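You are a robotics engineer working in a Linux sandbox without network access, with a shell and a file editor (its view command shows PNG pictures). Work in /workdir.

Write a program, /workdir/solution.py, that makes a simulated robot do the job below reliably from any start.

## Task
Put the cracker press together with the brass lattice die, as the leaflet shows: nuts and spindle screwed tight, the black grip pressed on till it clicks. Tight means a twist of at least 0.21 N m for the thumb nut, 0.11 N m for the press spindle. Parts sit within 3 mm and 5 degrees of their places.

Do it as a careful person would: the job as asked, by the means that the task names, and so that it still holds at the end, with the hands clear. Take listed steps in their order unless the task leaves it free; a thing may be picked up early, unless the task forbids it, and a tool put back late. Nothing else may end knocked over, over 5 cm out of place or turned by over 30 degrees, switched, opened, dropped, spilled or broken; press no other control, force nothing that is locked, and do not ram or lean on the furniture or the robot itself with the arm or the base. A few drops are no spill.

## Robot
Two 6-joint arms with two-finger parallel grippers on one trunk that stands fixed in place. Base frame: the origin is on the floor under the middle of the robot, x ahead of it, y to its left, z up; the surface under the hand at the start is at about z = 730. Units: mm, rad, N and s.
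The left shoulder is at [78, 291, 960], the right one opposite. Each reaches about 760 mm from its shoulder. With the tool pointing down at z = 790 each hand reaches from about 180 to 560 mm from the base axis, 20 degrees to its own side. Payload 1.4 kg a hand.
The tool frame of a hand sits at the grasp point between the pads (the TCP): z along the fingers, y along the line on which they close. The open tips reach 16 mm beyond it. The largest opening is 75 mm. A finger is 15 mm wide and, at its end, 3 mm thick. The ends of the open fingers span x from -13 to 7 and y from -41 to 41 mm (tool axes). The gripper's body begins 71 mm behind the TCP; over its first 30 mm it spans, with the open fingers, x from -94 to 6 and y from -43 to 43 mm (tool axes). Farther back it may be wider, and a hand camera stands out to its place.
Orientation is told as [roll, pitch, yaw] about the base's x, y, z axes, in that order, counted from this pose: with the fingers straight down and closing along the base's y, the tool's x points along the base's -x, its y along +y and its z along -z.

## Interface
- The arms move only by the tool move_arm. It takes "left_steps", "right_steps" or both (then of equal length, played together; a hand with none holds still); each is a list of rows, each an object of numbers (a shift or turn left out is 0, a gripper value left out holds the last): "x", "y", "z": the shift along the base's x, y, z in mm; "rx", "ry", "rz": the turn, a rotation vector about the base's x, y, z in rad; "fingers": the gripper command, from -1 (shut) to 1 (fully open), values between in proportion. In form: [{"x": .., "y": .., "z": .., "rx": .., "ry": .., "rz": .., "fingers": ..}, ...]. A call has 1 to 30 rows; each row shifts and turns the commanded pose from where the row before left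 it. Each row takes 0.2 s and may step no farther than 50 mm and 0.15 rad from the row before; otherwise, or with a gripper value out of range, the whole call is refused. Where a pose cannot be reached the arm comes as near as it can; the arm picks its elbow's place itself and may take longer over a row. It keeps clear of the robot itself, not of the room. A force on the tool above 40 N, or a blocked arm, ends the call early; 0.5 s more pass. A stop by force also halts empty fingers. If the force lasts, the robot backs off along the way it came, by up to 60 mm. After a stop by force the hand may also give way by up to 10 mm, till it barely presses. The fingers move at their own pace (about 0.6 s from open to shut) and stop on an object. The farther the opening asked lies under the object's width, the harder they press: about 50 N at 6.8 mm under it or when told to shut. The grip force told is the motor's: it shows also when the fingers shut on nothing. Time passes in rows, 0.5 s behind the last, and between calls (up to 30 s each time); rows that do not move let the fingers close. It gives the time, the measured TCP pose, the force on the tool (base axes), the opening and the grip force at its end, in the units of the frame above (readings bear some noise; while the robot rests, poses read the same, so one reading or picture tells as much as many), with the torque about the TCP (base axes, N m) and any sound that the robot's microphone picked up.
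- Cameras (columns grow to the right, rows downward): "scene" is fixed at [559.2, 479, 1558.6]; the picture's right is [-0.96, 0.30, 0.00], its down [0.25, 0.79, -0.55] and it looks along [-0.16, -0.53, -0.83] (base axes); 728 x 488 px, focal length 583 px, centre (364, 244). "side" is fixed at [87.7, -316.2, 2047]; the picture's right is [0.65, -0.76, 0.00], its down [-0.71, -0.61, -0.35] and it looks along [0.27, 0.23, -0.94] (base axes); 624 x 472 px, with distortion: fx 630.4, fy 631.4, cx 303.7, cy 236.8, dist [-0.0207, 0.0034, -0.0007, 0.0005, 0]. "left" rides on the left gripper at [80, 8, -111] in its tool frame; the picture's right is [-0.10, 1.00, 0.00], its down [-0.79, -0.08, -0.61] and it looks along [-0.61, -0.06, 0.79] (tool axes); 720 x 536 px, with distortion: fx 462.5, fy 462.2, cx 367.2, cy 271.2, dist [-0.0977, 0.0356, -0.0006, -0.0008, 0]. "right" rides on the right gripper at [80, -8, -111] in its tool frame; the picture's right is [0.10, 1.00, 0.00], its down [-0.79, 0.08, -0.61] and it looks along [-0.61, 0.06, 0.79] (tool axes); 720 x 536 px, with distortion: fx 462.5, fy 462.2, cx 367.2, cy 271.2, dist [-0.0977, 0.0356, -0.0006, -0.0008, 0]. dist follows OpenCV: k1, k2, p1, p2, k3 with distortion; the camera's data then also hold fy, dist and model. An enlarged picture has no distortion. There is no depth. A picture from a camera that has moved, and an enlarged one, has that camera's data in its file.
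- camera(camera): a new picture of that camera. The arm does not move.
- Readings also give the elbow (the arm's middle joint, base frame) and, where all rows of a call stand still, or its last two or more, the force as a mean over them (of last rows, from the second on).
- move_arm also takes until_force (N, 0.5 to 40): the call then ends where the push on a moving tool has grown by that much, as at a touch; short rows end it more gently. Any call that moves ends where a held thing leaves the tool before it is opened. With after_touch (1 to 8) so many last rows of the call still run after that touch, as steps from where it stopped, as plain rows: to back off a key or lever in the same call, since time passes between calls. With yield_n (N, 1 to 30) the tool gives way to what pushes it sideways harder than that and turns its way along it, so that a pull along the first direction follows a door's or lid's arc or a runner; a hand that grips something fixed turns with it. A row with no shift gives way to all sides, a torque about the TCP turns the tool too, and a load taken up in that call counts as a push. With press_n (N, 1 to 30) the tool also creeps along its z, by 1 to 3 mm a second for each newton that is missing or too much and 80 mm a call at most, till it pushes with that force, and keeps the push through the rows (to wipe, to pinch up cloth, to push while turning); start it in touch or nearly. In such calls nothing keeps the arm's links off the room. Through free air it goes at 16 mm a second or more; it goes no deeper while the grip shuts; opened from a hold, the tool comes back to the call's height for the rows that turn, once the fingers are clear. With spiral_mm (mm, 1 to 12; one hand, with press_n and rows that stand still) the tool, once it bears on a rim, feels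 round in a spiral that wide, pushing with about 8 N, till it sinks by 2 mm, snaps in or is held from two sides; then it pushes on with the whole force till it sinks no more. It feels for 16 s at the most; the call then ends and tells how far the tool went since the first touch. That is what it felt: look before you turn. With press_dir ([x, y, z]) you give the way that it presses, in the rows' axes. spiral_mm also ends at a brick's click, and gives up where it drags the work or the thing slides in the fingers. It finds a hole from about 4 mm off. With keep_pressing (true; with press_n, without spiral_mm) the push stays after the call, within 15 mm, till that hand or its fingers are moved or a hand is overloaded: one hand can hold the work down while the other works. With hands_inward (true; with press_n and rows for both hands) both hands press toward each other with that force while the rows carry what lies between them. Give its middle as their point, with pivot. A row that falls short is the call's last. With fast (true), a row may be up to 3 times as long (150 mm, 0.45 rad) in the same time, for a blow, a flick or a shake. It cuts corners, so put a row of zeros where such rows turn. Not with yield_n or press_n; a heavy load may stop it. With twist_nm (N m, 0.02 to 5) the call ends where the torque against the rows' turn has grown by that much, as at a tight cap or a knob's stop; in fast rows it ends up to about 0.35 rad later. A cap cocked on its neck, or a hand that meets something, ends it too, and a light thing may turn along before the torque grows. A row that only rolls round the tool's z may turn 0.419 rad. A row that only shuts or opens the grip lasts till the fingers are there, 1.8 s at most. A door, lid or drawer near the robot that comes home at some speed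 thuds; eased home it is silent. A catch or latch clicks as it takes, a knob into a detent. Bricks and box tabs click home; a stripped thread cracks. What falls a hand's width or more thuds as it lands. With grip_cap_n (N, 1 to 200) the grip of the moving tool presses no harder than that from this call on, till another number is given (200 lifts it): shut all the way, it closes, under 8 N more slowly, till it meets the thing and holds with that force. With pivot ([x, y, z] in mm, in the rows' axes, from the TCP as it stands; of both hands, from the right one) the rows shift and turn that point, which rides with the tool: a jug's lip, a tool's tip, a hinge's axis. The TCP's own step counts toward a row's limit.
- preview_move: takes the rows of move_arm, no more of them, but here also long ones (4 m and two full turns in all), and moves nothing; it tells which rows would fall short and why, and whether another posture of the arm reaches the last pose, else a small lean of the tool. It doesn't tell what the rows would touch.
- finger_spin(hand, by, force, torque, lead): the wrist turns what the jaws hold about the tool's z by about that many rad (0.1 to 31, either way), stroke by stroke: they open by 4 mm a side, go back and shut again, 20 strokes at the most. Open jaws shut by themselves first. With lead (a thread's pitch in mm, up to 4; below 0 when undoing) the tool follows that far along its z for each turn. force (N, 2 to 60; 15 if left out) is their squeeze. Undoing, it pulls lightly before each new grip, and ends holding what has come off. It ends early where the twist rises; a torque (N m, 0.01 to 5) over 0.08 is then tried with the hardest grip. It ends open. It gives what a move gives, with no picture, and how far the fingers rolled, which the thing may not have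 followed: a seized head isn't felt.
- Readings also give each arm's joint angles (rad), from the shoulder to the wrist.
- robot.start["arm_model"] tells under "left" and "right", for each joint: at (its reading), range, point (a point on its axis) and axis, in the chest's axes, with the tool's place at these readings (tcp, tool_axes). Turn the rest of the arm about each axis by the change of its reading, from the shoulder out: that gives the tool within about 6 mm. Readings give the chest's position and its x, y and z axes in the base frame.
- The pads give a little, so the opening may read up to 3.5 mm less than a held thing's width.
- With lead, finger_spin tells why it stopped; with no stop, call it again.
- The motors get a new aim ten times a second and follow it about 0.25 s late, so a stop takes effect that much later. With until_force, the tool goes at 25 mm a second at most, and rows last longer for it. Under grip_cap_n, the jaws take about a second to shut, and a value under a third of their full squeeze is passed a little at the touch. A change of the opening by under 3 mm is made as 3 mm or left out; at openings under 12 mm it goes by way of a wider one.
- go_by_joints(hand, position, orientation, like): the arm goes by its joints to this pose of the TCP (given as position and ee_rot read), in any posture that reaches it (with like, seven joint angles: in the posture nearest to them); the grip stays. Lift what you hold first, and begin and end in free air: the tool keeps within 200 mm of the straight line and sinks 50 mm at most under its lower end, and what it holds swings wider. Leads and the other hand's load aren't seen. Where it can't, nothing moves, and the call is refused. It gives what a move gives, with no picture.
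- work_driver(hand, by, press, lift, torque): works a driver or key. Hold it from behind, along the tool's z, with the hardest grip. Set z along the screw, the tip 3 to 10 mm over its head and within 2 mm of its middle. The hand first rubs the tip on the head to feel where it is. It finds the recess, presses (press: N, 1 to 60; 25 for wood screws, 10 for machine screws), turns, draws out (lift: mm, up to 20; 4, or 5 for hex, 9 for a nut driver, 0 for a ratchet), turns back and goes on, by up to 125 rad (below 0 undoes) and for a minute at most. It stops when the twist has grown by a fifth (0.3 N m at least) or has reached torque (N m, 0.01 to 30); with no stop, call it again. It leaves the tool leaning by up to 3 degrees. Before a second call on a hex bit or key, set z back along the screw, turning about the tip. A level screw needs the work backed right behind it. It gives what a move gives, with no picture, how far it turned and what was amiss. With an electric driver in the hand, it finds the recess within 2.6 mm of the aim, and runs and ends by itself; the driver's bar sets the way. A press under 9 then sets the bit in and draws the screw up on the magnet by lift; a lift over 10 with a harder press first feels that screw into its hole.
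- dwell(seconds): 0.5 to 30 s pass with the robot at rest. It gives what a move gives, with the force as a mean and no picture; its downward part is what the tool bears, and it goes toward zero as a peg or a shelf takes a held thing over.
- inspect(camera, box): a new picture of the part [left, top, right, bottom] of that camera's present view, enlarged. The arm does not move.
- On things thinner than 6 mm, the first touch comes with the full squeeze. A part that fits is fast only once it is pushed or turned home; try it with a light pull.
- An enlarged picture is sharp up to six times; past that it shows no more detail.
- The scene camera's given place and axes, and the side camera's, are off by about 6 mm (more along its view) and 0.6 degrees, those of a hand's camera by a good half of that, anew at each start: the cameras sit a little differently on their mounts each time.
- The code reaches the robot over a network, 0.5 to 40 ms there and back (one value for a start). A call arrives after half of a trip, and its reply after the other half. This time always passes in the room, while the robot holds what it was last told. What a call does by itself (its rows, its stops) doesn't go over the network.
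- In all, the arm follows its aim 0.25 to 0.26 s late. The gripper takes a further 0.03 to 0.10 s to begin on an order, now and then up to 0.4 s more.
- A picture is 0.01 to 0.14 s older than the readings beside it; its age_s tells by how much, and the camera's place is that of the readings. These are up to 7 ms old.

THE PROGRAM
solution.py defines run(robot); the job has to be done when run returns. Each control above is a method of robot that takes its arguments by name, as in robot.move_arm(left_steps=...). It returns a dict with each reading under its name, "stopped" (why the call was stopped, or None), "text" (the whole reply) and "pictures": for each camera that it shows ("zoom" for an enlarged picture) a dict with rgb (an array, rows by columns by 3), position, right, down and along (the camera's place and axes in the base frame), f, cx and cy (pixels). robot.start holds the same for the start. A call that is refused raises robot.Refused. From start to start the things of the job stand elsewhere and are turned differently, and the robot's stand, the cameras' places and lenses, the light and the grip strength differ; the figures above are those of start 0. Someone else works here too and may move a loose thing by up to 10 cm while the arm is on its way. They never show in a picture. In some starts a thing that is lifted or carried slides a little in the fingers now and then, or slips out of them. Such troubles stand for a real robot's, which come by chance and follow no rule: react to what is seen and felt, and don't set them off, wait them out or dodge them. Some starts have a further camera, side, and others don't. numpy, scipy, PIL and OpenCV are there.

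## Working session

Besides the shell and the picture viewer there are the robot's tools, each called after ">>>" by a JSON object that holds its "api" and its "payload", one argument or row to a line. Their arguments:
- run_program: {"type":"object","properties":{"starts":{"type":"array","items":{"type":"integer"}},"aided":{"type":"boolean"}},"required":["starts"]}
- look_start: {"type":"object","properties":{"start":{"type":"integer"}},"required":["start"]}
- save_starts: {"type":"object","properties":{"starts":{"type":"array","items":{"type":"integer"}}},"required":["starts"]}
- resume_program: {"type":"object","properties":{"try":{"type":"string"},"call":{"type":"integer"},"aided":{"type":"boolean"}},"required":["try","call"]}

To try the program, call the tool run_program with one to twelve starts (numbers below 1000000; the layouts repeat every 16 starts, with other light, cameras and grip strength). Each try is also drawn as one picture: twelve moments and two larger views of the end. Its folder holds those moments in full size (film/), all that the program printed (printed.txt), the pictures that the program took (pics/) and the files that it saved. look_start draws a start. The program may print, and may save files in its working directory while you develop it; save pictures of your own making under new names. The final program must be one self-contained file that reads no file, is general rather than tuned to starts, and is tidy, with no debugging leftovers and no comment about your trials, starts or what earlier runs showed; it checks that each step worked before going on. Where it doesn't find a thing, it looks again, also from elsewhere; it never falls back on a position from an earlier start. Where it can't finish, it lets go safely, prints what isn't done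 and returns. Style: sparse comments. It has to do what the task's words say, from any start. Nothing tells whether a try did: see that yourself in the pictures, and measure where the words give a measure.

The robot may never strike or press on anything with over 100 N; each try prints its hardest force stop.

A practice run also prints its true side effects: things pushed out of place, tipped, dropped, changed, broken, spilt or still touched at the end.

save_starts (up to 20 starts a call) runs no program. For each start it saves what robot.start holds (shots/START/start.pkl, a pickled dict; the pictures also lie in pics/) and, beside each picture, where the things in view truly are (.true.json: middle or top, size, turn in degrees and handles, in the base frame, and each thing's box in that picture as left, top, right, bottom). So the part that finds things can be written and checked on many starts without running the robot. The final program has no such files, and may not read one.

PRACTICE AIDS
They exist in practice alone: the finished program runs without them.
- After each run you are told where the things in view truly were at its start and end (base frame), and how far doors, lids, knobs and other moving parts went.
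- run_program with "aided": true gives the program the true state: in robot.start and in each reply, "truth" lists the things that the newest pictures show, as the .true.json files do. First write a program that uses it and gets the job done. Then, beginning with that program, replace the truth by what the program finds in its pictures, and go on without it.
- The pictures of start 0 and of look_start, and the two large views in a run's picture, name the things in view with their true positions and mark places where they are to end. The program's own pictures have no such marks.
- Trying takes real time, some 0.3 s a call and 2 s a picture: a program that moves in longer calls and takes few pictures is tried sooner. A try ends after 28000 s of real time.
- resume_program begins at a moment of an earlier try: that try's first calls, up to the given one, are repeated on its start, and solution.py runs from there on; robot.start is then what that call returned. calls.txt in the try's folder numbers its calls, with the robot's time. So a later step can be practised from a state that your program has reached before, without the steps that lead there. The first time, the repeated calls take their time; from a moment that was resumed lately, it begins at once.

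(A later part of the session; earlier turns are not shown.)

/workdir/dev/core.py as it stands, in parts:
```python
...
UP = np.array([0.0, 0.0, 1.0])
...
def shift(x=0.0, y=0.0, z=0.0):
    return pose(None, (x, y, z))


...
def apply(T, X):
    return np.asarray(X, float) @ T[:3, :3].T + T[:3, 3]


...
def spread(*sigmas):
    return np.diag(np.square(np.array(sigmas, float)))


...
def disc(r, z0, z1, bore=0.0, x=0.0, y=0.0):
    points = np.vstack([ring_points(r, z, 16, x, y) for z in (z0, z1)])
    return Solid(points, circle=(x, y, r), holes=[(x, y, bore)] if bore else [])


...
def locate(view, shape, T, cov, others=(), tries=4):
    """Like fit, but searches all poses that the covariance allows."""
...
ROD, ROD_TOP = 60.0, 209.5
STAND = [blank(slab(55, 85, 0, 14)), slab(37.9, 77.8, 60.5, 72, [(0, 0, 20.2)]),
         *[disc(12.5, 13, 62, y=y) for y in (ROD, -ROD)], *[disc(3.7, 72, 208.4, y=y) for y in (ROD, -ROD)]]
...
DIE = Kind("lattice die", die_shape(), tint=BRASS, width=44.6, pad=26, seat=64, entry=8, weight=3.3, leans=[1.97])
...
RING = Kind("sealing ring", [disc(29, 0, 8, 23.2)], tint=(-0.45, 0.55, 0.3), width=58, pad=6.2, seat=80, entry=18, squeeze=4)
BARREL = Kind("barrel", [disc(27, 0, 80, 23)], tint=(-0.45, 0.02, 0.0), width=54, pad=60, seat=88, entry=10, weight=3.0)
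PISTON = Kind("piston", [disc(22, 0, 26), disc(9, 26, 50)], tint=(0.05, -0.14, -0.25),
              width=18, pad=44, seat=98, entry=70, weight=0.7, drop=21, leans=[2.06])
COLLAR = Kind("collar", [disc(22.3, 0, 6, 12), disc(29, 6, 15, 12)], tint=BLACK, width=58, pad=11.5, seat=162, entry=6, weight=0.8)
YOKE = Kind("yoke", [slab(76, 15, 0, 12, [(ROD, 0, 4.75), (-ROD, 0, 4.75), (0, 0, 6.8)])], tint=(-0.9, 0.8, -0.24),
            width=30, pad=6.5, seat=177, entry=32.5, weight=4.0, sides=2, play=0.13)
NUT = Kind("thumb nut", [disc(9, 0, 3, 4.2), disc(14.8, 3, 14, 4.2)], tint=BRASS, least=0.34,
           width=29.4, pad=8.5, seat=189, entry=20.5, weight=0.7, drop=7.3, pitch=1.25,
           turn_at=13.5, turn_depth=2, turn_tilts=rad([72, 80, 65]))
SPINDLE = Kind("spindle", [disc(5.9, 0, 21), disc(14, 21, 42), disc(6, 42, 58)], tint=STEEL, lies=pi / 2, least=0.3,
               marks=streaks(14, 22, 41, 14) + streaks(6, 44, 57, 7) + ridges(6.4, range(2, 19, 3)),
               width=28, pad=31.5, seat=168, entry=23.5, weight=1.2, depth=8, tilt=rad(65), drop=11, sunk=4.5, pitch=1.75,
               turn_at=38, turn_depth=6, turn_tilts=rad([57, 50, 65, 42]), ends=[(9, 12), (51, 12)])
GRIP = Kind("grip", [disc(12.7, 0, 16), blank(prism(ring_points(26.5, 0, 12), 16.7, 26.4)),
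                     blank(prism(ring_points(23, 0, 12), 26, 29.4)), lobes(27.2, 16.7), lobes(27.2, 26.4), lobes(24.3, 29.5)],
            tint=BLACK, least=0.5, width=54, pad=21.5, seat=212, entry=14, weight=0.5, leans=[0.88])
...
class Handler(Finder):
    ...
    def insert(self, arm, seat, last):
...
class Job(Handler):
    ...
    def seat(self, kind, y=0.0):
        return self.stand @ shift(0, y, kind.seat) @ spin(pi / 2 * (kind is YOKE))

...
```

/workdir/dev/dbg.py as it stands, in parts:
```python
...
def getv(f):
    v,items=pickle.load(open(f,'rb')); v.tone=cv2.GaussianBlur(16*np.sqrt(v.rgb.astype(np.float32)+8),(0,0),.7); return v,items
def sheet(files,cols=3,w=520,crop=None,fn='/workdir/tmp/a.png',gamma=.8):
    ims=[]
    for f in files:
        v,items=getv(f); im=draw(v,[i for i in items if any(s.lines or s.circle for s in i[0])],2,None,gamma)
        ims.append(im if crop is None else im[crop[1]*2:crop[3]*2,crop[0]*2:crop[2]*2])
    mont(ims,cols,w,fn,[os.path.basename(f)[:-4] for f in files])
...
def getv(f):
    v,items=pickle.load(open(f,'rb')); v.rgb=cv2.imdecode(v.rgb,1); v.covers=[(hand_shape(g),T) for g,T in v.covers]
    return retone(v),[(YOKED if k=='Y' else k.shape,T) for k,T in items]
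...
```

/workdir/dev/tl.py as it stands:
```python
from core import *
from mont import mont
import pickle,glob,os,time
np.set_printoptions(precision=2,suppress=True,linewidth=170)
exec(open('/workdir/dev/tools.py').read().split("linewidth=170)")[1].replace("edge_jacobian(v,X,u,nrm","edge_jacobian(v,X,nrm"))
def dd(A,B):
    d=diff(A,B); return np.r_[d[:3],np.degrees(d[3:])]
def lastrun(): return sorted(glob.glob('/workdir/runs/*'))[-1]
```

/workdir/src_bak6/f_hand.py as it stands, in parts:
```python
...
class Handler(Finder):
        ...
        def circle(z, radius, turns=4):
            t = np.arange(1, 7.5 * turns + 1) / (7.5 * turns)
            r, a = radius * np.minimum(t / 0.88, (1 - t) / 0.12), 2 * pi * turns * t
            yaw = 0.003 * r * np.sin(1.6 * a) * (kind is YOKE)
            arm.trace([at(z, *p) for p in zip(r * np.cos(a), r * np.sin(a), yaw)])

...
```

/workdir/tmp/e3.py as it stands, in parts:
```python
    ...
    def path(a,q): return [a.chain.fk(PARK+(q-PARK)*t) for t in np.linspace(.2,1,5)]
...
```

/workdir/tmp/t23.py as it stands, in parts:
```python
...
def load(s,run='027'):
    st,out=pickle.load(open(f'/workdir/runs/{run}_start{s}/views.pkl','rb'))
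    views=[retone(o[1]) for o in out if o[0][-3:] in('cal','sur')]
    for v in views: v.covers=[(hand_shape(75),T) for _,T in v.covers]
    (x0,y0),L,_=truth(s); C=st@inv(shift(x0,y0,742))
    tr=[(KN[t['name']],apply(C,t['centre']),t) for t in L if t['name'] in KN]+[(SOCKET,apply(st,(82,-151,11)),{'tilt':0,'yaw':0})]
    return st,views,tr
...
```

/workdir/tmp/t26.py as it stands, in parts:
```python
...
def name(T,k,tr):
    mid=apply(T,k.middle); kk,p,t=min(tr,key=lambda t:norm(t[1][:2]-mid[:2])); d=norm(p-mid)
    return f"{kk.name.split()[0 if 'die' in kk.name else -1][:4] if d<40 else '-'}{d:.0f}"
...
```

```bash
cd /workdir; for r in 049_start65 050_start71; do echo == $r; grep "TRUE\|RELEASED\|middle\|seated\|plan\|YOKE\|NUT\|DOWN\|Error\|Trouble" runs/$r/log.txt | sed 's/stand \[0. 0.\] | //' | cut -c1-200; done; grep -c LAG runs/050_start71/log.txt; tail -12 runs/050_start71/log.txt | cut -c1-150
```

```text
== 049_start65
plan collar left 2.1 [30. 30.]
      TRUE die [-1.  0.] | barrel [-1.  1.] | piston [-1.  1.]  mine [ 103.12  233.99 -127.83]
      TRUE die [-1.  0.] | barrel [-1.  1.] | piston [-1.  1.] | collar [0. 2.]  mine [ 1.78 -0.29 30.46]
      TRUE die [-1.  0.] | barrel [-1.  1.] | piston [-1.  1.] | collar [-2.  2.]  mine [-0.26  0.26 -0.76]
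      TRUE die [-1.  0.] | barrel [-1.  1.] | piston [-1.  1.] | collar [-2.  2.]  mine [-0.19  0.33 -0.85]
    middle [-1.22  1.12] [483.0, 27.0, 912.0]
      TRUE die [-1.  0.] | barrel [-1.  1.] | piston [-1.  1.] | collar [-1.  2.]  mine [ 1.7   0.03 -0.87]
    middle [0.67 0.84] [484.0, 27.0, 912.0]
      TRUE die [-1.  0.] | barrel [0. 1.] | piston [-1.  1.] | collar [0. 1.]  mine [ 1.55 -0.53 -1.08]
    middle [0.26 0.46] [485.0, 26.0, 912.0]
      RELEASED die [-1.  0.] | barrel [0. 1.] | piston [-1.  1.] | collar [-1.  2.]
  seated collar 0.66 [ 0.15  0.87 -0.76  0.42  0.56  0.  ]
plan yoke right 7.1 [40. 40.]
      TRUE die [-1.  0.] | barrel [0. 1.] | piston [-1.  1.] | collar [-1.  2.]  mine [-123.21   20.06 -142.06]
      TRUE die [-1.  0.] | barrel [0. 1.] | piston [-1.  1.] | collar [-1.  2.] | yoke [-2.  1.]  mine [ 1.44  0.62 50.87]
      TRUE die [-1.  0.] | barrel [0. 1.] | piston [-1.  1.] | collar [-1.  2.] | yoke [ 0. -1.]  mine [ 1.72 -0.9  21.12]
      TRUE die [-1.  0.] | barrel [0. 1.] | piston [-1.  1.] | collar [-1.  2.] | yoke [0. 1.]  mine [ 3.06 -1.11 -0.36]
      RELEASED die [-1.  0.] | barrel [0. 1.] | piston [-1.  1.] | collar [-1.  2.] | yoke [0. 1.]
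  seated yoke 0.71 [ 2.15 -0.12 -0.99  0.24  0.65  0.14]
YOKE die [-1.  0.] | barrel [0. 1.] | piston [-1.  1.] | collar [-1.  2.] | yoke [0. 1.]
    j.place(NUT,ROD); P('NUT',state(j)); j.screw(NUT,ROD,Wrench.run_down); P('DOWN',state(j))
    raise Trouble(f"the {things[-1].kind.name} is not where it was")
core.Trouble: the thumb nut is not where it was
== 050_start71
plan collar left 2.7 [45. 45.]
      TRUE die [-1.  0.] | barrel [ 0. -1.] | piston [ 0. -1.]  mine [  69.86  275.77 -131.75]
      TRUE die [-1.  0.] | barrel [ 0. -1.] | piston [ 0. -1.] | collar [-4.  1.]  mine [ 0.46 -0.76 31.26]
      TRUE die [-1.  0.] | barrel [ 0. -1.] | piston [ 0. -1.] | collar [-3. -1.]  mine [ 0.85 -2.73  6.24]
      TRUE die [-1.  0.] | barrel [0. 0.] | piston [ 0. -1.] | collar [-2.  0.]  mine [ 0.9  -1.3   0.37]
      TRUE die [-1.  0.] | barrel [0. 0.] | piston [ 0. -1.] | collar [-2.  0.]  mine [ 0.76 -1.21  0.27]
    middle [ 1.17 -1.37] [533.0, -75.0, 912.0]
      TRUE die [-1.  0.] | barrel [0. 0.] | piston [ 0. -1.] | collar [-2.  0.]  mine [ 0.79 -1.23  0.57]
    middle [ 1.65 -1.58] [533.0, -75.0, 912.0]
      TRUE die [-1.  0.] | barrel [-1.  0.] | piston [ 0. -1.] | collar [-3.  1.]  mine [-0.07 -0.5   0.61]
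    middle [ 0.85 -0.88] [532.0, -74.0, 912.0]
      TRUE die [-1.  0.] | barrel [-2.  1.] | piston [-1.  0.] | collar [-4.  2.]  mine [-0.77  0.07  0.62]
      RELEASED die [-1.  0.] | barrel [-1.  0.] | piston [-1.  0.] | collar [-3.  1.]
  seated collar 0.72 [-0.13 -0.7  -0.27  0.24  0.28  0.  ]
plan yoke right 9.4 [45. 45.]
      TRUE die [-1.  0.] | barrel [-1.  0.] | piston [-1.  0.] | collar [-3.  1.]  mine [-179.68    9.42 -142.16]
      TRUE die [-1.  0.] | barrel [-1.  0.] | piston [-1.  0.] | collar [-3.  1.] | yoke [-7. -3.]  mine [-4.66 -3.25 55.53]
      TRUE die [-1.  0.] | barrel [-1.  0.] | piston [-1.  0.] | collar [-3.  1.] | yoke [-1. -1.]  mine [ 1.11 -1.11 21.42]
      TRUE die [-1.  0.] | barrel [-1.  0.] | piston [-1.  0.] | collar [-3.  1.] | yoke [ 0. -1.]  mine [ 0.17 -0.02  0.19]
      RELEASED die [-1.  0.] | barrel [-1.  0.] | piston [-1.  0.] | collar [-3.  1.] | yoke [ 0. -1.]
  seated yoke 0.85 [-0.81 -0.14 -0.98  0.35  0.42  0.11]
YOKE die [-1.  0.] | barrel [-1.  0.] | piston [-1.  0.] | collar [-3.  1.] | yoke [ 0. -1.]
plan thumb nut right 0.8 [35. 35.]
      TRUE die [-1.  0.] | barrel [-1.  0.] | piston [-1.  0.] | collar [-3.  1.] | yoke [ 0. -1.]  mine [ -84.55 -265.19 -154.15]
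      TRUE die [-1.  0.] | barrel [-1.  0.] | piston [-1.  0.] | collar [-3.  1.] | yoke [ 0. -1.]  mine [-4.26 62.16 40.22]
      TRUE die [-1.  0.] | barrel [-1.  0.] | piston [-1.  0.] | collar [-3.  1.] | yoke [ 0. -1.]  mine [-0.36 59.63 20.74]
      TRUE die [-1.  0.] | barrel [-1.  0.] | piston [-1.  0.] | collar [-3.  1.] | yoke [ 0. -1.]  mine [ 1.01 60.19 13.98]
      TRUE die [-1.  0.] | barrel [-1.  0.] | piston [-1.  0.] | collar [-3.  1.] | yoke [ 0. -1.]  mine [ 1.23 60.26 10.5 ]
      TRUE die [-1.  0.] | barrel [-1.  0.] | piston [-1.  0.] | collar [-3.  1.] | yoke [ 0. -1.]  mine [ 2.04 60.77  7.43]
      RELEASED die [-1.  0.] | barrel [-1.  0.] | piston [-1.  0.] | collar [-3.  1.] | yoke [ 0. -1.]
  seated thumb nut 0.74 [ 0.1   0.64  0.53 -1.15  1.22  0.  ]
NUT die [-1.  0.] | barrel [-1.  0.] | piston [-1.  0.] | collar [-3.  1.] | yoke [ 0. -1.]
DOWN die [-1.  0.] | barrel [-1.  1.] | piston [-1.  0.] | collar [-3.  1.] | yoke [-1. -1.]
11
    stroke 2.09 29.4 13.4 0.05 [ 1.    0.22 -2.89]
    grip [-1.67  0.41 -3.78]
    stroke 2.09 28.3 13.0 0.04 [ 1.06 -0.22 -2.56]
  gauge thumb nut 0.71 [ 0.18 -0.24  0.79] count 0.99 [('yoke', 925.0, 0), (939.0, -52.0, 0)]
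    grip [-0.41  0.16 -1.02]
    stroke 1.49 28.3 10.1 0.09 [ 2.86 -2.04 -2.75]
    grip [-0.67 -0.18  0.06]
    stroke 1.49 28.3 9.9 0.08 [ 1.68 -0.44 -2.56]
    grip [-0.78  0.13 -0.13]
    stroke 1.49 28.3 8.4 0.16 [ 2.94 -1.91 -2.84]
  gauge thumb nut 0.68 [ 0.09 -0.22  0.02] count 0.0 [('yoke', 925.0, 0), (938.0, 91.0, 0)]
DOWN stand [0. 0.] | die [-1.  0.] | barrel [-1.  1.] | piston [-1.  0.] | collar [-3.  1.] | yoke [-1. -1.]
```

```bash
cd /workdir; cat tmp/t42.py; for r in 049_start65 050_start71; do grep "load collar\|gap collar" runs/$r/log.txt | cut -c1-120 | head -4; done; ls runs/050_start71/*.pkl | head -24 | tr '\n' ' '; python3 - <<'EOF'
import json,glob
t=json.load(open(glob.glob('/workdir/shots/0/pics/*scene.true.json')[0]))
t=t if isinstance(t,list) else t.get('things',t)
for x in t:
    if any(k in x['name'] for k in ('collar','barrel','lattice','nut','yoke','grip')): print({k:v for k,v in x.items() if k!='box'})
EOF
```

```text
import sys; sys.path.insert(0,'/workdir/dev')
from dbg import *
np.set_printoptions(precision=1,suppress=True,linewidth=200)
d=f'/workdir/runs/{sys.argv[1]}/'
n,job,_=pickle.load(open(d+'ck_18.pkl','rb')); st=job.stand
marks=[(int(l.split()[2]),int(l.split()[1])) for l in open(d+'log.txt') if l.startswith('CHECK')]
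n5=[m[0] for m in marks if m[1]==6][0]; n8=[m[0] for m in marks if m[1]==8][0]
last=None
for f in sorted(glob.glob(d+'v*.pkl')):
    i=int(os.path.basename(f)[1:5]); step=max(m[1] for m in marks if m[0]<=i)
    if i<n5-6 or 'seen' in f: continue
    if 'gauge' in f and last==(step,'g') and i%3: continue
    last=(step,'g' if 'gauge' in f else '')
    v,items=getv(f)
    if norm(v.eye[:2]-st[:2,3])>330: continue
    S=YOKED if i>n8-5 else STAND
    out=[]
    for k in (BARREL,COLLAR):
        oth=[(S,st)]+[(o.shape,st@shift(z=o.seat)) for o in (BARREL,COLLAR) if o is not k]
        T0=st@shift(z=k.seat)
        T,s,_=locate(v,k.shape,T0,spread(1.5,1.5,.5,.015,.015,.001),oth)
        out.append(f'{k.name} {s:.2f} {(T@shift(z=k.height/2)-T0@shift(z=k.height/2))[:3,3]} {dd(T,T0)[3:5]}')
    print(step,os.path.basename(f)[:-4],(v.eye-st[:3,3]).round(),*out)
  gap collar 56.4 59.0
  load collar 0.68 0.68 0 [-0.48 -0.24  0.17 -0.22  0.11  0.13] 56.4
  load collar 0.7 0.7 0.77 [ 0.45  0.46  0.32  0.01 -0.02 -0.01] 56.4
  load collar 0.74 0.74 0.76 [-0.16  0.02 -0.53 -0.05  0.01  0.03] 56.4
  gap collar 55.2 51.5
  load collar 0.72 0.72 0 [ 3.84 -0.03  1.38 -0.05  0.14  0.05] 55.2
  load collar 0.76 0.76 0.57 [-0.14  0.34  0.15 -0.05  0.02  0.06] 55.2
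  load collar 0.74 0.74 0.68 [ 0.26 -0.26 -0.61  0.    0.27 -0.  ] 55.2
runs/050_start71/s0184_examine.pkl runs/050_start71/s0229_examine.pkl runs/050_start71/s0274_examine.pkl runs/050_start71/v0188_seen.pkl runs/050_start71/v0196_seen.pkl runs/050_start71/v0199_load.pkl runs/050_start71/v0201_load.pkl runs/050_start71/v0208_load.pkl runs/050_start71/v0213_load.pkl runs/050_start71/v0215_load.pkl runs/050_start71/v0217_load.pkl runs/050_start71/v0219_load.pkl runs/050_start71/v0221_load.pkl runs/050_start71/v0226_seated.pkl runs/050_start71/v0233_seen.pkl runs/050_start71/v0240_seen.pkl runs/050_start71/v0247_load.pkl runs/050_start71/v0251_load.pkl runs/050_start71/v0259_load.pkl runs/050_start71/v0262_load.pkl runs/050_start71/v0267_seated.pkl runs/050_start71/v0278_seen.pkl runs/050_start71/v0282_seen.pkl runs/050_start71/v0289_load.pkl {'name': 'lattice die', 'centre': [470.0, 151.0, 759.0], 'size': [58.0, 58.0, 34.0], 'yaw': -80.0, 'tilt': 0, 'foot_top_z': [742.0, 776.0]}
{'name': 'press barrel', 'centre': [562.0, 120.0, 782.0], 'size': [54.0, 54.0, 80.0], 'yaw': 165.0, 'tilt': 0, 'foot_top_z': [742.0, 822.0]}
{'name': 'barrel collar', 'centre': [560.0, 209.0, 749.0], 'size': [58.0, 58.0, 15.0], 'yaw': 80.0, 'tilt': 0, 'foot_top_z': [742.0, 757.0]}
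{'name': 'press yoke', 'centre': [355.0, -85.0, 748.0], 'size': [152.0, 30.0, 12.0], 'yaw': -90.0, 'tilt': 0, 'foot_top_z': [742.0, 754.0]}
{'name': 'thumb nut', 'centre': [582.0, -108.0, 749.0], 'size': [30.0, 29.0, 14.0], 'yaw': 52.0, 'tilt': 0, 'foot_top_z': [742.0, 756.0]}
{'name': 'thumb nut', 'centre': [326.0, -324.0, 749.0], 'size': [30.0, 29.0, 14.0], 'yaw': 76.0, 'tilt': 0, 'foot_top_z': [742.0, 756.0]}
{'name': 'hand grip', 'centre': [404.0, -342.0, 757.0], 'size': [54.0, 54.0, 30.0], 'yaw': -16.0, 'tilt': 0, 'foot_top_z': [742.0, 771.0]}
```

```bash
cd /workdir/tmp; cat > t44.py <<'EOF'
import sys; sys.path.insert(0,'/workdir/dev')
from dbg import *
np.set_printoptions(precision=1,suppress=True,linewidth=200)
TR={64:(-2,0),66:(-2,2),68:(-1,1),71:(-4,1),72:(-2,2),76:(-2,1),65:(-4,1),78:(-2,2),80:(-1,1),87:(-3,1),88:(-1,1)}
for s,tr in TR.items():
    d=f'/workdir/runs/047_start{s}/'
    n,job,_=pickle.load(open(d+'ck_06.pkl','rb')); st=job.stand
    fs=[f for f in sorted(glob.glob(d+'v*.pkl')) if int(os.path.basename(f)[1:5])<=n][-2:]
    for f in fs:
        v,items=getv(f); T0=st@shift(z=COLLAR.seat)
        oth=[(STAND,st),(BARREL.shape,st@shift(z=BARREL.seat))]
        ray=apply(T0,10*UP)-v.eye; h=ray[:2]/norm(ray[:2]); B=np.array([h,[-h[1],h[0]]])
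        out=[]
        for cov in (spread(4,4,3,.02,.02,.001),spread(4,4,.01,.001,.001,.001)):
            T,sc,_=locate(v,COLLAR.shape,T0,cov,oth); e=(T-T0)[:3,3]-(*tr,0)
            out.append(f'{sc:.2f} {B@e[:2]} z {e[2]:.1f}')
        print(s,os.path.basename(f)[6:-4].ljust(6),int(norm(ray)),int(np.degrees(np.arctan2(-ray[2],norm(ray[:2])))),' | '.join(out))
EOF
python3 t44.py; python3 - <<'EOF'
import sys; sys.path.insert(0,'/workdir/dev')
from dbg import *
sheet(['/workdir/runs/050_start71/v0215_load.pkl','/workdir/runs/050_start71/v0226_seated.pkl'],2,900,crop=(150,60,600,500))
EOF
```

```text
64 load   153 21 0.74 [3.1 1.4] z -0.6 | 0.77 [1.3 1.5] z -0.0
64 seated 166 32 0.65 [2.6 1.1] z -1.3 | 0.46 [1.5 0.9] z -0.0
66 load   143 21 0.76 [4.1 0.6] z -1.0 | 0.46 [2.8 0.5] z -0.0
66 seated 156 32 0.67 [2.7 0.6] z -1.3 | 0.50 [1.5 0.6] z -0.0
68 load   151 22 0.75 [3.4 0.6] z -1.6 | 0.42 [0.3 1.6] z -0.0
68 seated 165 32 0.71 [2.9 0.8] z -2.0 | 0.51 [0.5 0.5] z -0.0
71 load   151 9 0.85 [3.9 0.5] z 0.4 | 0.54 [3.6 1.5] z 0.0
71 seated 156 17 0.72 [4.8 0.1] z -0.3 | 0.71 [4.2 0.1] z -0.0
72 load   157 20 0.73 [ 2.9 -0.4] z 1.3 | 0.49 [ 4.7 -0.7] z 0.0
72 seated 167 28 0.79 [ 3.9 -0.6] z -1.6 | 0.45 [ 1.9 -0.6] z -0.0
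76 load   150 6 0.73 [2.9 0.3] z 0.5 | 0.40 [2.9 0.3] z -0.0
76 seated 155 18 0.71 [3.4 0. ] z -1.4 | 0.41 [-2.4 -0.8] z -0.0
65 load   154 24 0.81 [3.4 1.2] z 0.9 | 0.59 [4.2 0.9] z 0.0
65 seated 166 33 0.63 [1.1 0.8] z -0.4 | 0.53 [2.  0.7] z 0.0
78 load   152 27 0.72 [ 3.3 -0. ] z -0.8 | 0.63 [0.8 0. ] z -0.0
78 seated 168 36 0.62 [ 1.4 -0. ] z -0.6 | 0.53 [ 1.4 -0.1] z 0.0
80 load   153 20 0.84 [2.6 0.1] z -0.0 | 0.68 [1.7 0.1] z -0.0
80 seated 163 28 0.67 [3.5 0.3] z -1.1 | 0.52 [0.8 0.3] z -0.0
87 load   151 11 0.82 [3.8 0.1] z -0.0 | 0.73 [2.9 0.5] z -0.0
87 seated 160 22 0.72 [3.9 0.2] z -0.4 | 0.68 [3.4 0.2] z -0.0
88 load   143 23 0.70 [ 2.7 -0.4] z -0.7 | 0.68 [ 1.3 -0.5] z -0.0
88 seated 153 31 0.63 [ 1.6 -0.6] z -0.6 | 0.47 [ 1.6 -0.6] z 0.0
```

View /workdir/tmp/a.png

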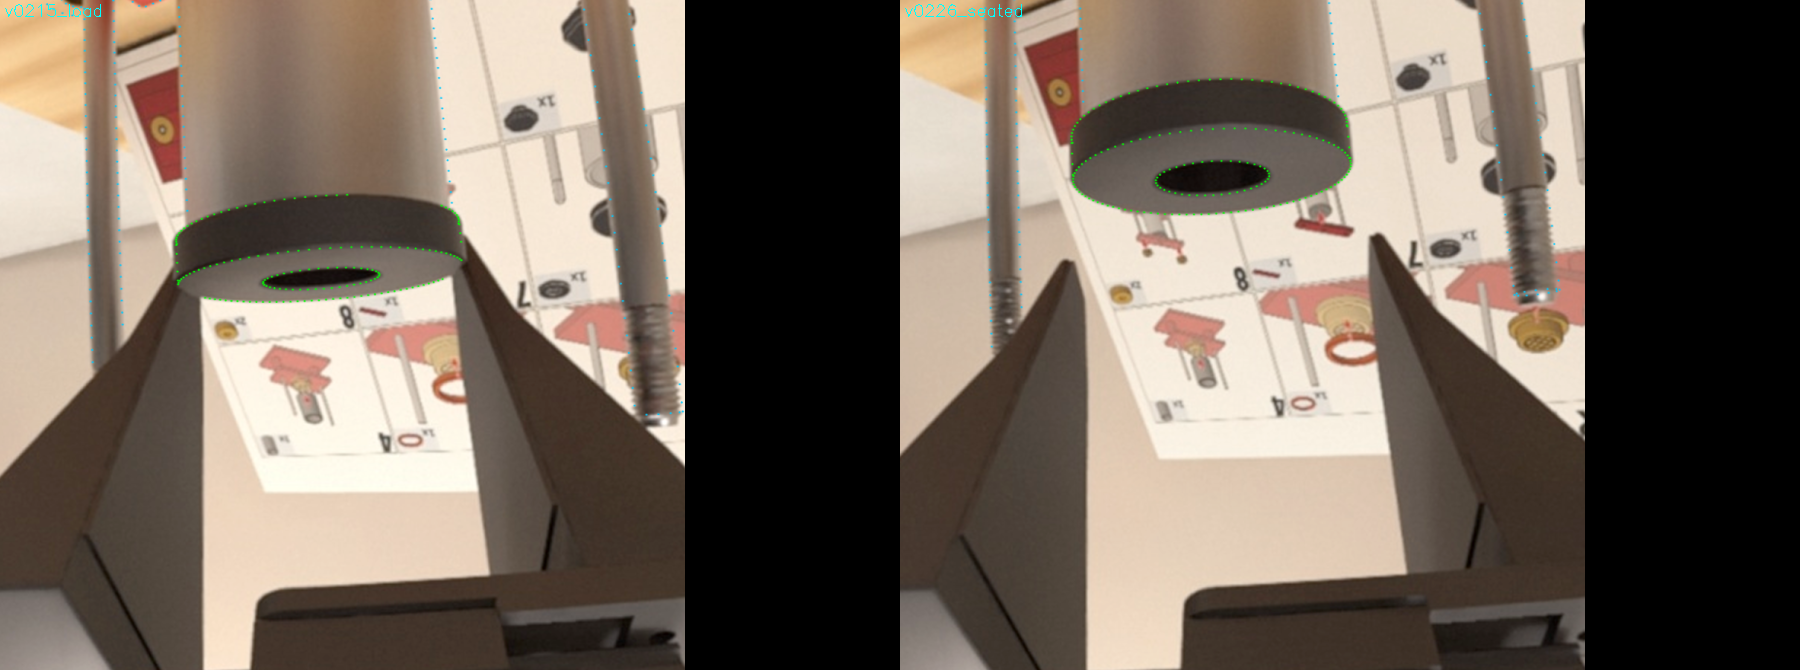

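```bash
cd /workdir/tmp; cat > t45.py <<'EOF'
import sys; sys.path.insert(0,'/workdir/dev')
from dbg import *
np.set_printoptions(precision=1,suppress=True,linewidth=200)
S=[64,66,68,71,72,76,65,78,80,87,88]
TR={COLLAR:[(-2,0),(-2,2),(-1,1),(-4,1),(-2,2),(-2,1),(-4,1),(-2,2),(-1,1),(-3,1),(-1,1)],
DIE:[(-1,-1),(-1,1),(-2,0),(-1,0),(-2,0),(-1,1),(-1,1),(-2,1),(-2,0),(-2,-1),(0,0)],
RING:[(-1,-1),(-2,1),(-2,-1),(-2,0),(-2,0),(-1,1),(-1,0),(-2,0),(-1,0),(-2,0),(-1,0)],
BARREL:[(-1,-1),(-1,2),(-2,0),(-2,0),(-2,1),(-1,1),(-2,1),(-2,1),(-2,0),(-1,0),(-1,0)],
PISTON:[(-1,-1),(-1,2),(-2,1),(-2,0),(-2,0),(0,2),(-3,1),(-2,0),(-2,-1),(-2,0),(-1,0)],
YOKE:[(0,-1),(1,0),(-1,0),(0,0),(-1,0),(0,0),(0,-1),(-1,-1),(0,-1),(0,0),(0,0)],NUT:[(0,0)]*11,GRIP:[(0,0)]*11,SPINDLE:[(0,0)]*11}
def shrunk(k,d):
    return [disc(s.circle[2]-d,*s.z,bore=s.holes[0][2] if s.holes else 0) if s.circle else s for s in k.shape]
for k,ck in ((DIE,2),(RING,3),(BARREL,4),(PISTON,5),(COLLAR,6),(NUT,11),(SPINDLE,16),(GRIP,18)):
  for dr in (0,.3,.6):
    E=[]
    for s,tr in zip(S,TR[k]):
        d=f'/workdir/runs/047_start{s}/'
        if not os.path.exists(d+f'ck_{ck:02d}.pkl'): continue
        n,job,_=pickle.load(open(d+f'ck_{ck:02d}.pkl','rb')); st=job.stand
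        f=[f for f in sorted(glob.glob(d+'v*_load.pkl')) if int(os.path.basename(f)[1:5])<=n][-1]
        v,items=getv(f); T0=items[0][1]; seat=job.seat(k,-ROD*(k is NUT))
        ray=apply(T0,k.middle)-v.eye; h=ray[:2]/norm(ray[:2]); B=np.array([h,[-h[1],h[0]]])
        T,sc,_=locate(v,shrunk(k,dr),T0,spread(3,3,3,.02,.02,.001),items[1:]); e=(T-seat)[:3,3]-(*tr,0)
        E.append([*B@e[:2],e[2],sc*10])
    E=np.array(E); print(k.name.ljust(12),dr,'mean',E.mean(0),'sd',E.std(0),E[:,0] if dr==0 else '')
EOF
python3 t45.py
```

```text
lattice die  0 mean [ 1.3 -0.3  0.2  6.4] sd [0.8 0.7 0.2 0.5] [ 1.7  0.6  2.3  1.3  2.   1.1  0.5  1.3  2.   2.1 -0.7]
lattice die  0.3 mean [ 0.3 -0.3  0.5  6.2] sd [0.9 0.7 0.2 0.6] 
lattice die  0.6 mean [-0.5 -0.3  0.8  5.8] sd [1.2 0.7 0.4 0.6] 
sealing ring 0 mean [ 1.4 -0.5 -0.8  6.4] sd [0.8 0.8 0.9 0.4] [0.2 1.8 2.5 1.7 0.6 0.9 1.3 0.8 1.  3.2 1. ]
sealing ring 0.3 mean [ 0.3 -0.4  0.4  6. ] sd [0.9 0.8 0.9 0.3] 
sealing ring 0.6 mean [-0.5 -0.4  0.9  6.4] sd [0.7 0.7 0.7 0.3] 
barrel       0 mean [1.  0.4 0.2 7.4] sd [0.8 0.6 0.4 0.8] [ 0.5  1.9  1.2  1.   1.5  1.   0.6  1.3  1.   1.9 -1.1]
barrel       0.3 mean [-0.3  0.4  0.5  7. ] sd [0.9 0.6 0.7 0.7] 
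barrel       0.6 mean [-0.9  0.5  0.3  7.1] sd [1.9 0.9 0.9 0.6] 
piston       0 mean [ 1.3 -0.3 21.8  5.8] sd [1.1 1.  2.  1.1] [ 0.8  1.4  1.2  1.2  0.6 -0.1  2.7  1.8  3.5  1.4 -0.3]
piston       0.3 mean [ 0.8 -0.3 22.2  5.8] sd [1.2 1.  1.9 1.1] 
piston       0.6 mean [ 1.6 -0.1 23.1  4.3] sd [1.5 1.  2.6 1.1] 
collar       0 mean [ 3.4  0.4 -0.2  7.7] sd [0.5 0.6 0.9 0.5] [3.2 4.3 3.8 4.  2.9 3.  3.6 3.3 2.8 3.9 2.8]
collar       0.3 mean [2.4 0.4 0.2 7.7] sd [0.5 0.6 0.8 0.5] 
collar       0.6 mean [1.4 0.4 0.5 7.6] sd [0.7 0.6 0.8 0.5] 
thumb nut    0 mean [ 2.3 -0.1  7.6  7.7] sd [0.4 0.2 1.  0.5] [2.  2.2 2.7 3.3 2.6 2.1 1.8 2.3 2.  2.6 1.8]
thumb nut    0.3 mean [1.3 0.2 8.2 7.8] sd [0.7 0.7 0.8 0.4] 
thumb nut    0.6 mean [0.2 0.2 8.8 7.8] sd [0.9 0.6 0.8 0.5] 
spindle      0 mean [ 2.2  0.3 10.7  6.1] sd [1.6 1.6 1.7 0.5] [2.3 1.2 2.1 0.8 2.9 1.3 1.  6.5 1.7 1.9]
spindle      0.3 mean [ 0.7  0.3 10.8  6.1] sd [1.8 1.7 0.9 0.3] 
spindle      0.6 mean [ 0.8  0.3 10.7  5.2] sd [1.9 1.6 1.9 0.6] 
grip         0 mean [ 1.8 -0.6 -0.3  7.2] sd [0.6 0.7 1.4 0.2] [2.  1.3 3.  2.2 2.3 0.9 1.2 1.8 1.1]
grip         0.3 mean [ 1.6 -0.6 -0.2  7. ] sd [0.7 0.7 1.4 0.3] 
grip         0.6 mean [ 1.5 -0.6 -0.2  6.9] sd [0.7 0.7 1.4 0.4] 
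```

```bash
cd /workdir; cat tmp/pc.py; python3 tmp/pc.py runs/047_start* | grep -v TROUBLE | cut -c1-200; awk '/===== 13/,/===== 16/' runs/047_start84/log.txt | grep -v "LAG\|stroke" | cut -c1-150 | head -70
```

```text
import sys,re,numpy as np
for run in sys.argv[1:]:
    print(run); rows=[]; side=''
    def flush():
        global rows
        if rows:
            a=np.array([r[0] for r in rows]); t=[r[1] for r in rows]
            print(' ',step,side,'F',round(a[:,2].mean()),'gap %.1f-%.1f'%(a[:,1].min(),a[:,1].max()),'dT mean %.2f max %.2f'%(a[3:,3].mean() if len(a)>3 else 0,a[:,3].max()),'score %.2f'%a[:,5].min(),'yaw %.1f %.1f'%(a[:,8].min(),a[:,8].max()),'n',len(a),t[0],'>',t[-1])
        rows=[]
    for l in open(f'/workdir/runs/{run}/log.txt'):
        if l.startswith('    piece'):
            h,t=l.split(']',1); rows.append(([float(x) for x in h.replace('[',' ').split()[1:]],re.sub(r"\.0\b|, 0\)|[()\[\],]|'sp'",'',t.strip())))
        elif l.startswith('====='): flush(); step=l.split()[1]
        elif l.startswith('sweep'): flush(); side=l.split()[1][0]
        elif l.startswith('TROUBLE'): flush(); print('  ',step,l.strip()[8:60])
    flush()
runs/047_start64
===== 13 tighten a thumb nut
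CHECKPOINT 13 728 t 1217.9
sweep left 2.1 72.0
  gauge thumb nut 0.62 [ 0.45 -0.56 -0.  ] count 0.0 []
    grip [-0.26 -0.72  0.45]
    grip [-0.91 -0.19 -0.47]
  gauge thumb nut 0.56 [ 0.55 -0.62  0.14] count 0.0 []
    grip [0.78 0.97 0.51]
    grip [ 0.15 -0.24  1.26]
    grip [-0.25  0.36  1.39]
  gauge thumb nut 0.52 [-0.01  0.05  0.05] count 0.0 []
    grip [ 0.1   0.36 -0.64]
    piece 0.16 28.1 27.7 0.08 0.03 0.78 [2.27 0.89 1.47] None []
    piece 0.32 28.1 30.1 0.07 0.08 0.77 [2.92 1.98 1.63] None []
    piece 0.48 28.1 31.6 0.48 0.07 0.78 [2.02 1.9  0.96] None []
    piece 0.64 30.0 30.9 0.75 0.09 0.73 [0.96 1.58 0.75] None []
    piece 0.8 28.1 29.5 0.02 0.07 0.66 [-3.46  4.31 -3.37] None []
    piece 0.96 28.1 30.3 0.07 0.06 0.57 [-3.63  3.78 -4.03] None []
    piece 1.12 28.1 30.0 0.1 0.08 0.66 [-2.69  4.43 -4.41] None []
    piece 1.28 28.1 29.4 0.07 0.07 0.65 [-2.22  1.85 -4.52] None []
    piece 1.44 28.1 30.5 0.17 0.03 0.58 [-1.85  1.27 -4.21] None []
    piece 1.6 28.1 29.9 0.18 0.1 0.63 [-2.24  3.05 -4.66] None []
    piece 1.76 28.4 29.7 0.08 0.08 0.63 [-2.49  1.69 -4.59] None []
    piece 1.92 28.4 29.9 0.17 0.02 0.66 [-2.75  1.25 -4.59] None []
    piece 2.08 28.4 30.0 0.03 0.1 0.58 [-3.18  0.73 -4.47] None []
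===== 14 tighten a thumb nut
CHECKPOINT 14 828 t 1366.1
sweep right 2.1 72.0
TROUBLE the stand is not where it was 835 1380.7
stand 0.37 [524.85 -94.98 742.  ]
stand 0.62 [471.88 -74.26 742.  ]
calibrate left [0.79 0.83 0.69 0.79 0.77] [ 0.23 -0.24  0.    0.4  -0.13 -2.99] [-3.76 -1.84  1.39]
calibrate right [0.79 0.74 0.85 0.84 0.74] [-1.39 -0.08 -0.37 -0.18 -1.76  1.42] [-12.99   0.58   2.1 ]
sweep right 2.1 72.0
  gauge thumb nut 0.65 [ 0.36  0.2  -0.38] count 0.0 []
    grip [ 0.75 -0.39 -0.52]
    grip [-0.44 -0.3  -0.26]
  gauge thumb nut 0.71 [ 0.03  0.05 -0.5 ] count 0.0 []
    grip [-0.07  0.36  1.19]
    grip [-0.06 -0.27 -1.74]
    grip [-0.82 -0.35 -0.84]
  gauge thumb nut 0.69 [ 0.04  0.07 -0.45] count 0.0 []
    grip [ 0.21 -0.   -1.76]
    piece 0.16 29.0 30.2 0.19 0.03 0.59 [ 0.17  3.6  -0.19] None []
    piece 0.32 28.1 30.9 0.07 0.02 0.68 [ 0.8   0.07 -0.45] None []
    piece 0.48 28.4 31.5 0.43 0.05 0.71 [ 1.81  3.19 -0.89] None []
    piece 0.64 29.0 30.9 0.35 0.05 0.6 [ 1.56  1.44 -0.91] None []
    piece 0.8 28.7 28.8 0.16 0.04 0.63 [ 1.04  0.63 -0.77] None []
    piece 0.96 27.7 28.2 0.28 0.03 0.72 [ 1.74  1.48 -0.74] None []
    piece 1.12 28.1 29.3 0.35 0.08 0.73 [1.9  1.34 0.06] None []
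    piece 1.28 28.7 32.9 0.27 0.11 0.77 [1.78 1.25 0.19] None []
    piece 1.44 28.4 31.5 0.14 0.11 0.68 [ 1.68  1.14 -0.13] None []
    piece 1.6 27.4 27.4 0.22 0.07 0.74 [ 2.25  1.01 -0.54] None []
    piece 1.76 27.4 30.8 0.49 0.06 0.68 [ 1.75  1.35 -0.4 ] None []
    piece 1.92 28.1 34.9 0.32 0.08 0.7 [ 1.03  1.27 -0.37] None []
    piece 2.08 27.7 32.2 0.11 0.12 0.74 [0.61 0.06 0.32] None []
===== 15 start the spindle
CHECKPOINT 15 971 t 1584.0
survey [('grip', 0.78, 33, -274, 15, 0), ('ar die', 0.82, -153, 234, 17, 0), ('socket', 0.72, 58, -159, 11, 0), ('pindle', 0.47, -25, -185, 14, 90)]
examine spindle 0.52 [-26, -185, 14, 90] gone []
plan spindle right 1.3 [ 5. 85.]
  seen spindle 0.39 [-0.41  0.21 -0.22  0.    0.   -0.67]
  at [ 0.68  1.49 -0.62  0.26 -0.12  0.15]
  seen spindle 0.52 [ 1.23  0.89  0.41 -0.   -0.1  -0.03]
  at [ 0.47  0.37 -1.02  0.09  0.09  0.14]
  gap spindle 27.1 52.2
  load spindle 0.51 0.51 0 [-0.06  0.24  0.93  0.03  1.02 -0.31] 27.1
  load spindle 0.53 0.53 0.72 [ 0.81 -0.1   0.51  0.01  0.29 -0.07] 27.1
  load spindle 0.61 0.61 0.71 [ 0.07 -0.15  0.4   0.02  0.59 -0.19] 27.1
    err [ 0.67  1.06 11.49 -0.07  1.03  0.05] [ 5.3  3.1 -4.1]Traceback (most recent call last):
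  File "/workdir/tmp/pc.py", line 10, in <module>
    for l in open(f'/workdir/runs/{run}/log.txt'):
             ~~~~^^^^^^^^^^^^^^^^^^^^^^^^^^^^^^^^
FileNotFoundError: [Errno 2] No such file or directory: '/workdir/runs/runs/047_start64/log.txt'
```

```bash
cd /workdir; python3 - <<'EOF'
import glob,numpy as np
B=[]
for f in sorted(glob.glob('runs/04[237]_start*/log.txt')):
    out=[];rows=[]
    def flush():
        global rows
        if rows:
            a=np.array(rows); raw=a[:,3]+a[:,4]; B.append((a[:,4].min(),a[:,4].max()))
            i=np.argmax(raw>.5) if (raw>.5).any() else None
            out.append(f"{step}: peak {a[:,3].max():.2f} base {a[:,4].max():.2f} yaw {a[:,8].min():.0f}"+(f" stop@{i} {a[i,3]:.2f}" if i is not None else ''))
        rows=[]
    for l in open(f):
        if l.startswith('    piece'): rows.append([float(x) for x in l.split(']')[0].replace('[',' ').split()[1:]])
        elif l.startswith('====='): flush(); step=l.split()[1]
        elif l.startswith('TROUBLE'): flush()
    flush(); print(f[5:16],' | '.join(out[:4]))
print(np.array(B).min(0),np.array(B).max(0))
EOF
```

```text
042_start35 13: peak 0.49 base 0.09 yaw -0 stop@10 0.49 | 14: peak 0.50 base 0.14 yaw -1 stop@1 0.50
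042_start37 
042_start38 13: peak 0.54 base 0.13 yaw 0 stop@3 0.39 | 14: peak 0.35 base 0.09 yaw -1
042_start39 13: peak 0.46 base 0.14 yaw -1 stop@3 0.46 | 14: peak 0.55 base 0.12 yaw -2 stop@0 0.55 | 16: peak 0.36 base 0.12 yaw -4
042_start41 13: peak 0.31 base 0.13 yaw -0 | 14: peak 0.37 base 0.20 yaw -0
042_start42 13: peak 0.45 base 0.12 yaw -1 stop@9 0.45 | 14: peak 0.41 base 0.29 yaw -2 stop@8 0.41 | 14: peak 0.52 base 0.13 yaw -1 stop@1 0.52 | 16: peak 0.41 base 0.10 yaw -3
042_start43 13: peak 0.39 base 0.12 yaw -0 | 14: peak 0.36 base 0.25 yaw -1
042_start45 
042_start46 
042_start47 
043_start48 
043_start49 13: peak 0.59 base 0.10 yaw -1 stop@6 0.59 | 14: peak 0.42 base 0.11 yaw -1 | 16: peak 0.59 base 0.12 yaw -2 stop@5 0.59
043_start51 13: peak 0.53 base 0.10 yaw -0 | 14: peak 0.33 base 0.14 yaw -1 | 16: peak 0.52 base 0.08 yaw -1 stop@5 0.49
043_start53 13: peak 0.72 base 0.11 yaw -0 stop@1 0.53 | 14: peak 0.55 base 0.12 yaw -3 | 16: peak 0.60 base 0.13 yaw -3 stop@10 0.60
043_start54 13: peak 0.34 base 0.15 yaw -1 | 14: peak 0.43 base 0.13 yaw -1 stop@4 0.43 | 16: peak 0.45 base 0.11 yaw -2 stop@1 0.42
043_start57 13: peak 0.35 base 0.12 yaw -2 | 14: peak 0.47 base 0.19 yaw -7 | 16: peak 0.55 base 0.08 yaw -3 stop@2 0.55
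043_start58 13: peak 0.59 base 0.15 yaw -0 stop@7 0.59 | 14: peak 0.39 base 0.11 yaw -2 | 16: peak 0.52 base 0.11 yaw -3 stop@5 0.52
043_start59 13: peak 0.51 base 0.12 yaw -0 stop@0 0.51 | 14: peak 0.47 base 0.11 yaw -1 stop@5 0.43 | 16: peak 0.56 base 0.10 yaw -2 stop@2 0.56
043_start60 13: peak 0.46 base 0.14 yaw -0 stop@7 0.46 | 14: peak 0.56 base 0.13 yaw -2 stop@0 0.56 | 16: peak 0.52 base 0.14 yaw -1 stop@3 0.52
043_start61 13: peak 0.46 base 0.11 yaw 0 stop@0 0.46 | 14: peak 0.30 base 0.12 yaw -2 | 16: peak 0.45 base 0.13 yaw -3
043_start62 13: peak 0.35 base 0.11 yaw -0 | 14: peak 0.51 base 0.09 yaw -1 stop@1 0.48 | 16: peak 0.48 base 0.11 yaw -2 stop@2 0.48
043_start63 13: peak 0.63 base 0.11 yaw -0 stop@4 0.63 | 14: peak 0.46 base 0.13 yaw -2 stop@6 0.46 | 16: peak 0.57 base 0.13 yaw -1 stop@5 0.57
047_start64 13: peak 0.84 base 0.12 yaw -1 stop@4 0.78 | 14: peak 0.51 base 0.14 yaw -3 stop@1 0.51 | 16: peak 0.59 base 0.15 yaw -3 stop@5 0.55
047_start65 13: peak 0.78 base 0.14 yaw -0 stop@2 0.51 | 14: peak 0.43 base 0.12 yaw -3 | 16: peak 0.33 base 0.11 yaw -4
047_start66 13: peak 0.33 base 0.13 yaw -0 | 14: peak 0.44 base 0.08 yaw -2 stop@1 0.44 | 16: peak 0.37 base 0.09 yaw 0 | 16: peak 0.37 base 0.12 yaw -2
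047_start68 13: peak 0.62 base 0.14 yaw 0 stop@0 0.46 | 14: peak 0.46 base 0.14 yaw -1 | 16: peak 0.55 base 0.09 yaw -2 stop@2 0.44
047_start71 13: peak 0.39 base 0.10 yaw 0 | 14: peak 0.43 base 0.10 yaw -2 | 16: peak 0.51 base 0.11 yaw -5 stop@0 0.51
047_start72 13: peak 0.53 base 0.11 yaw -0 stop@3 0.53 | 14: peak 0.51 base 0.57 yaw -1 stop@12 0.45 | 16: peak 0.41 base 0.15 yaw -2
047_start76 13: peak 0.60 base 0.13 yaw -0 stop@1 0.47 | 14: peak 0.45 base 0.10 yaw -2 stop@12 0.45 | 16: peak 0.51 base 0.12 yaw -3 stop@3 0.45 | 16: peak 0.61 base 0.13 yaw -3 stop@3 0.60
047_start78 13: peak 0.51 base 0.11 yaw -1 stop@5 0.51 | 14: peak 0.51 base 0.13 yaw -1 | 16: peak 0.44 base 0.13 yaw -1 stop@7 0.44
047_start80 13: peak 0.35 base 0.11 yaw 0 | 14: peak 0.40 base 0.15 yaw -1 | 16: peak 0.43 base 0.13 yaw -2
047_start84 13: peak 0.75 base 0.10 yaw -5 stop@2 0.48 | 14: peak 0.49 base 0.12 yaw -1 stop@10 0.49 | 16: peak 0.50 base 0.15 yaw -2 stop@2 0.49
047_start87 13: peak 0.75 base 0.08 yaw 0 stop@1 0.46 | 14: peak 0.42 base 0.11 yaw -1 | 16: peak 0.27 base 0.11 yaw -4
047_start88 13: peak 0.44 base 0.14 yaw -0 stop@2 0.44
[-0.1   0.06] [0.08 0.57]
```

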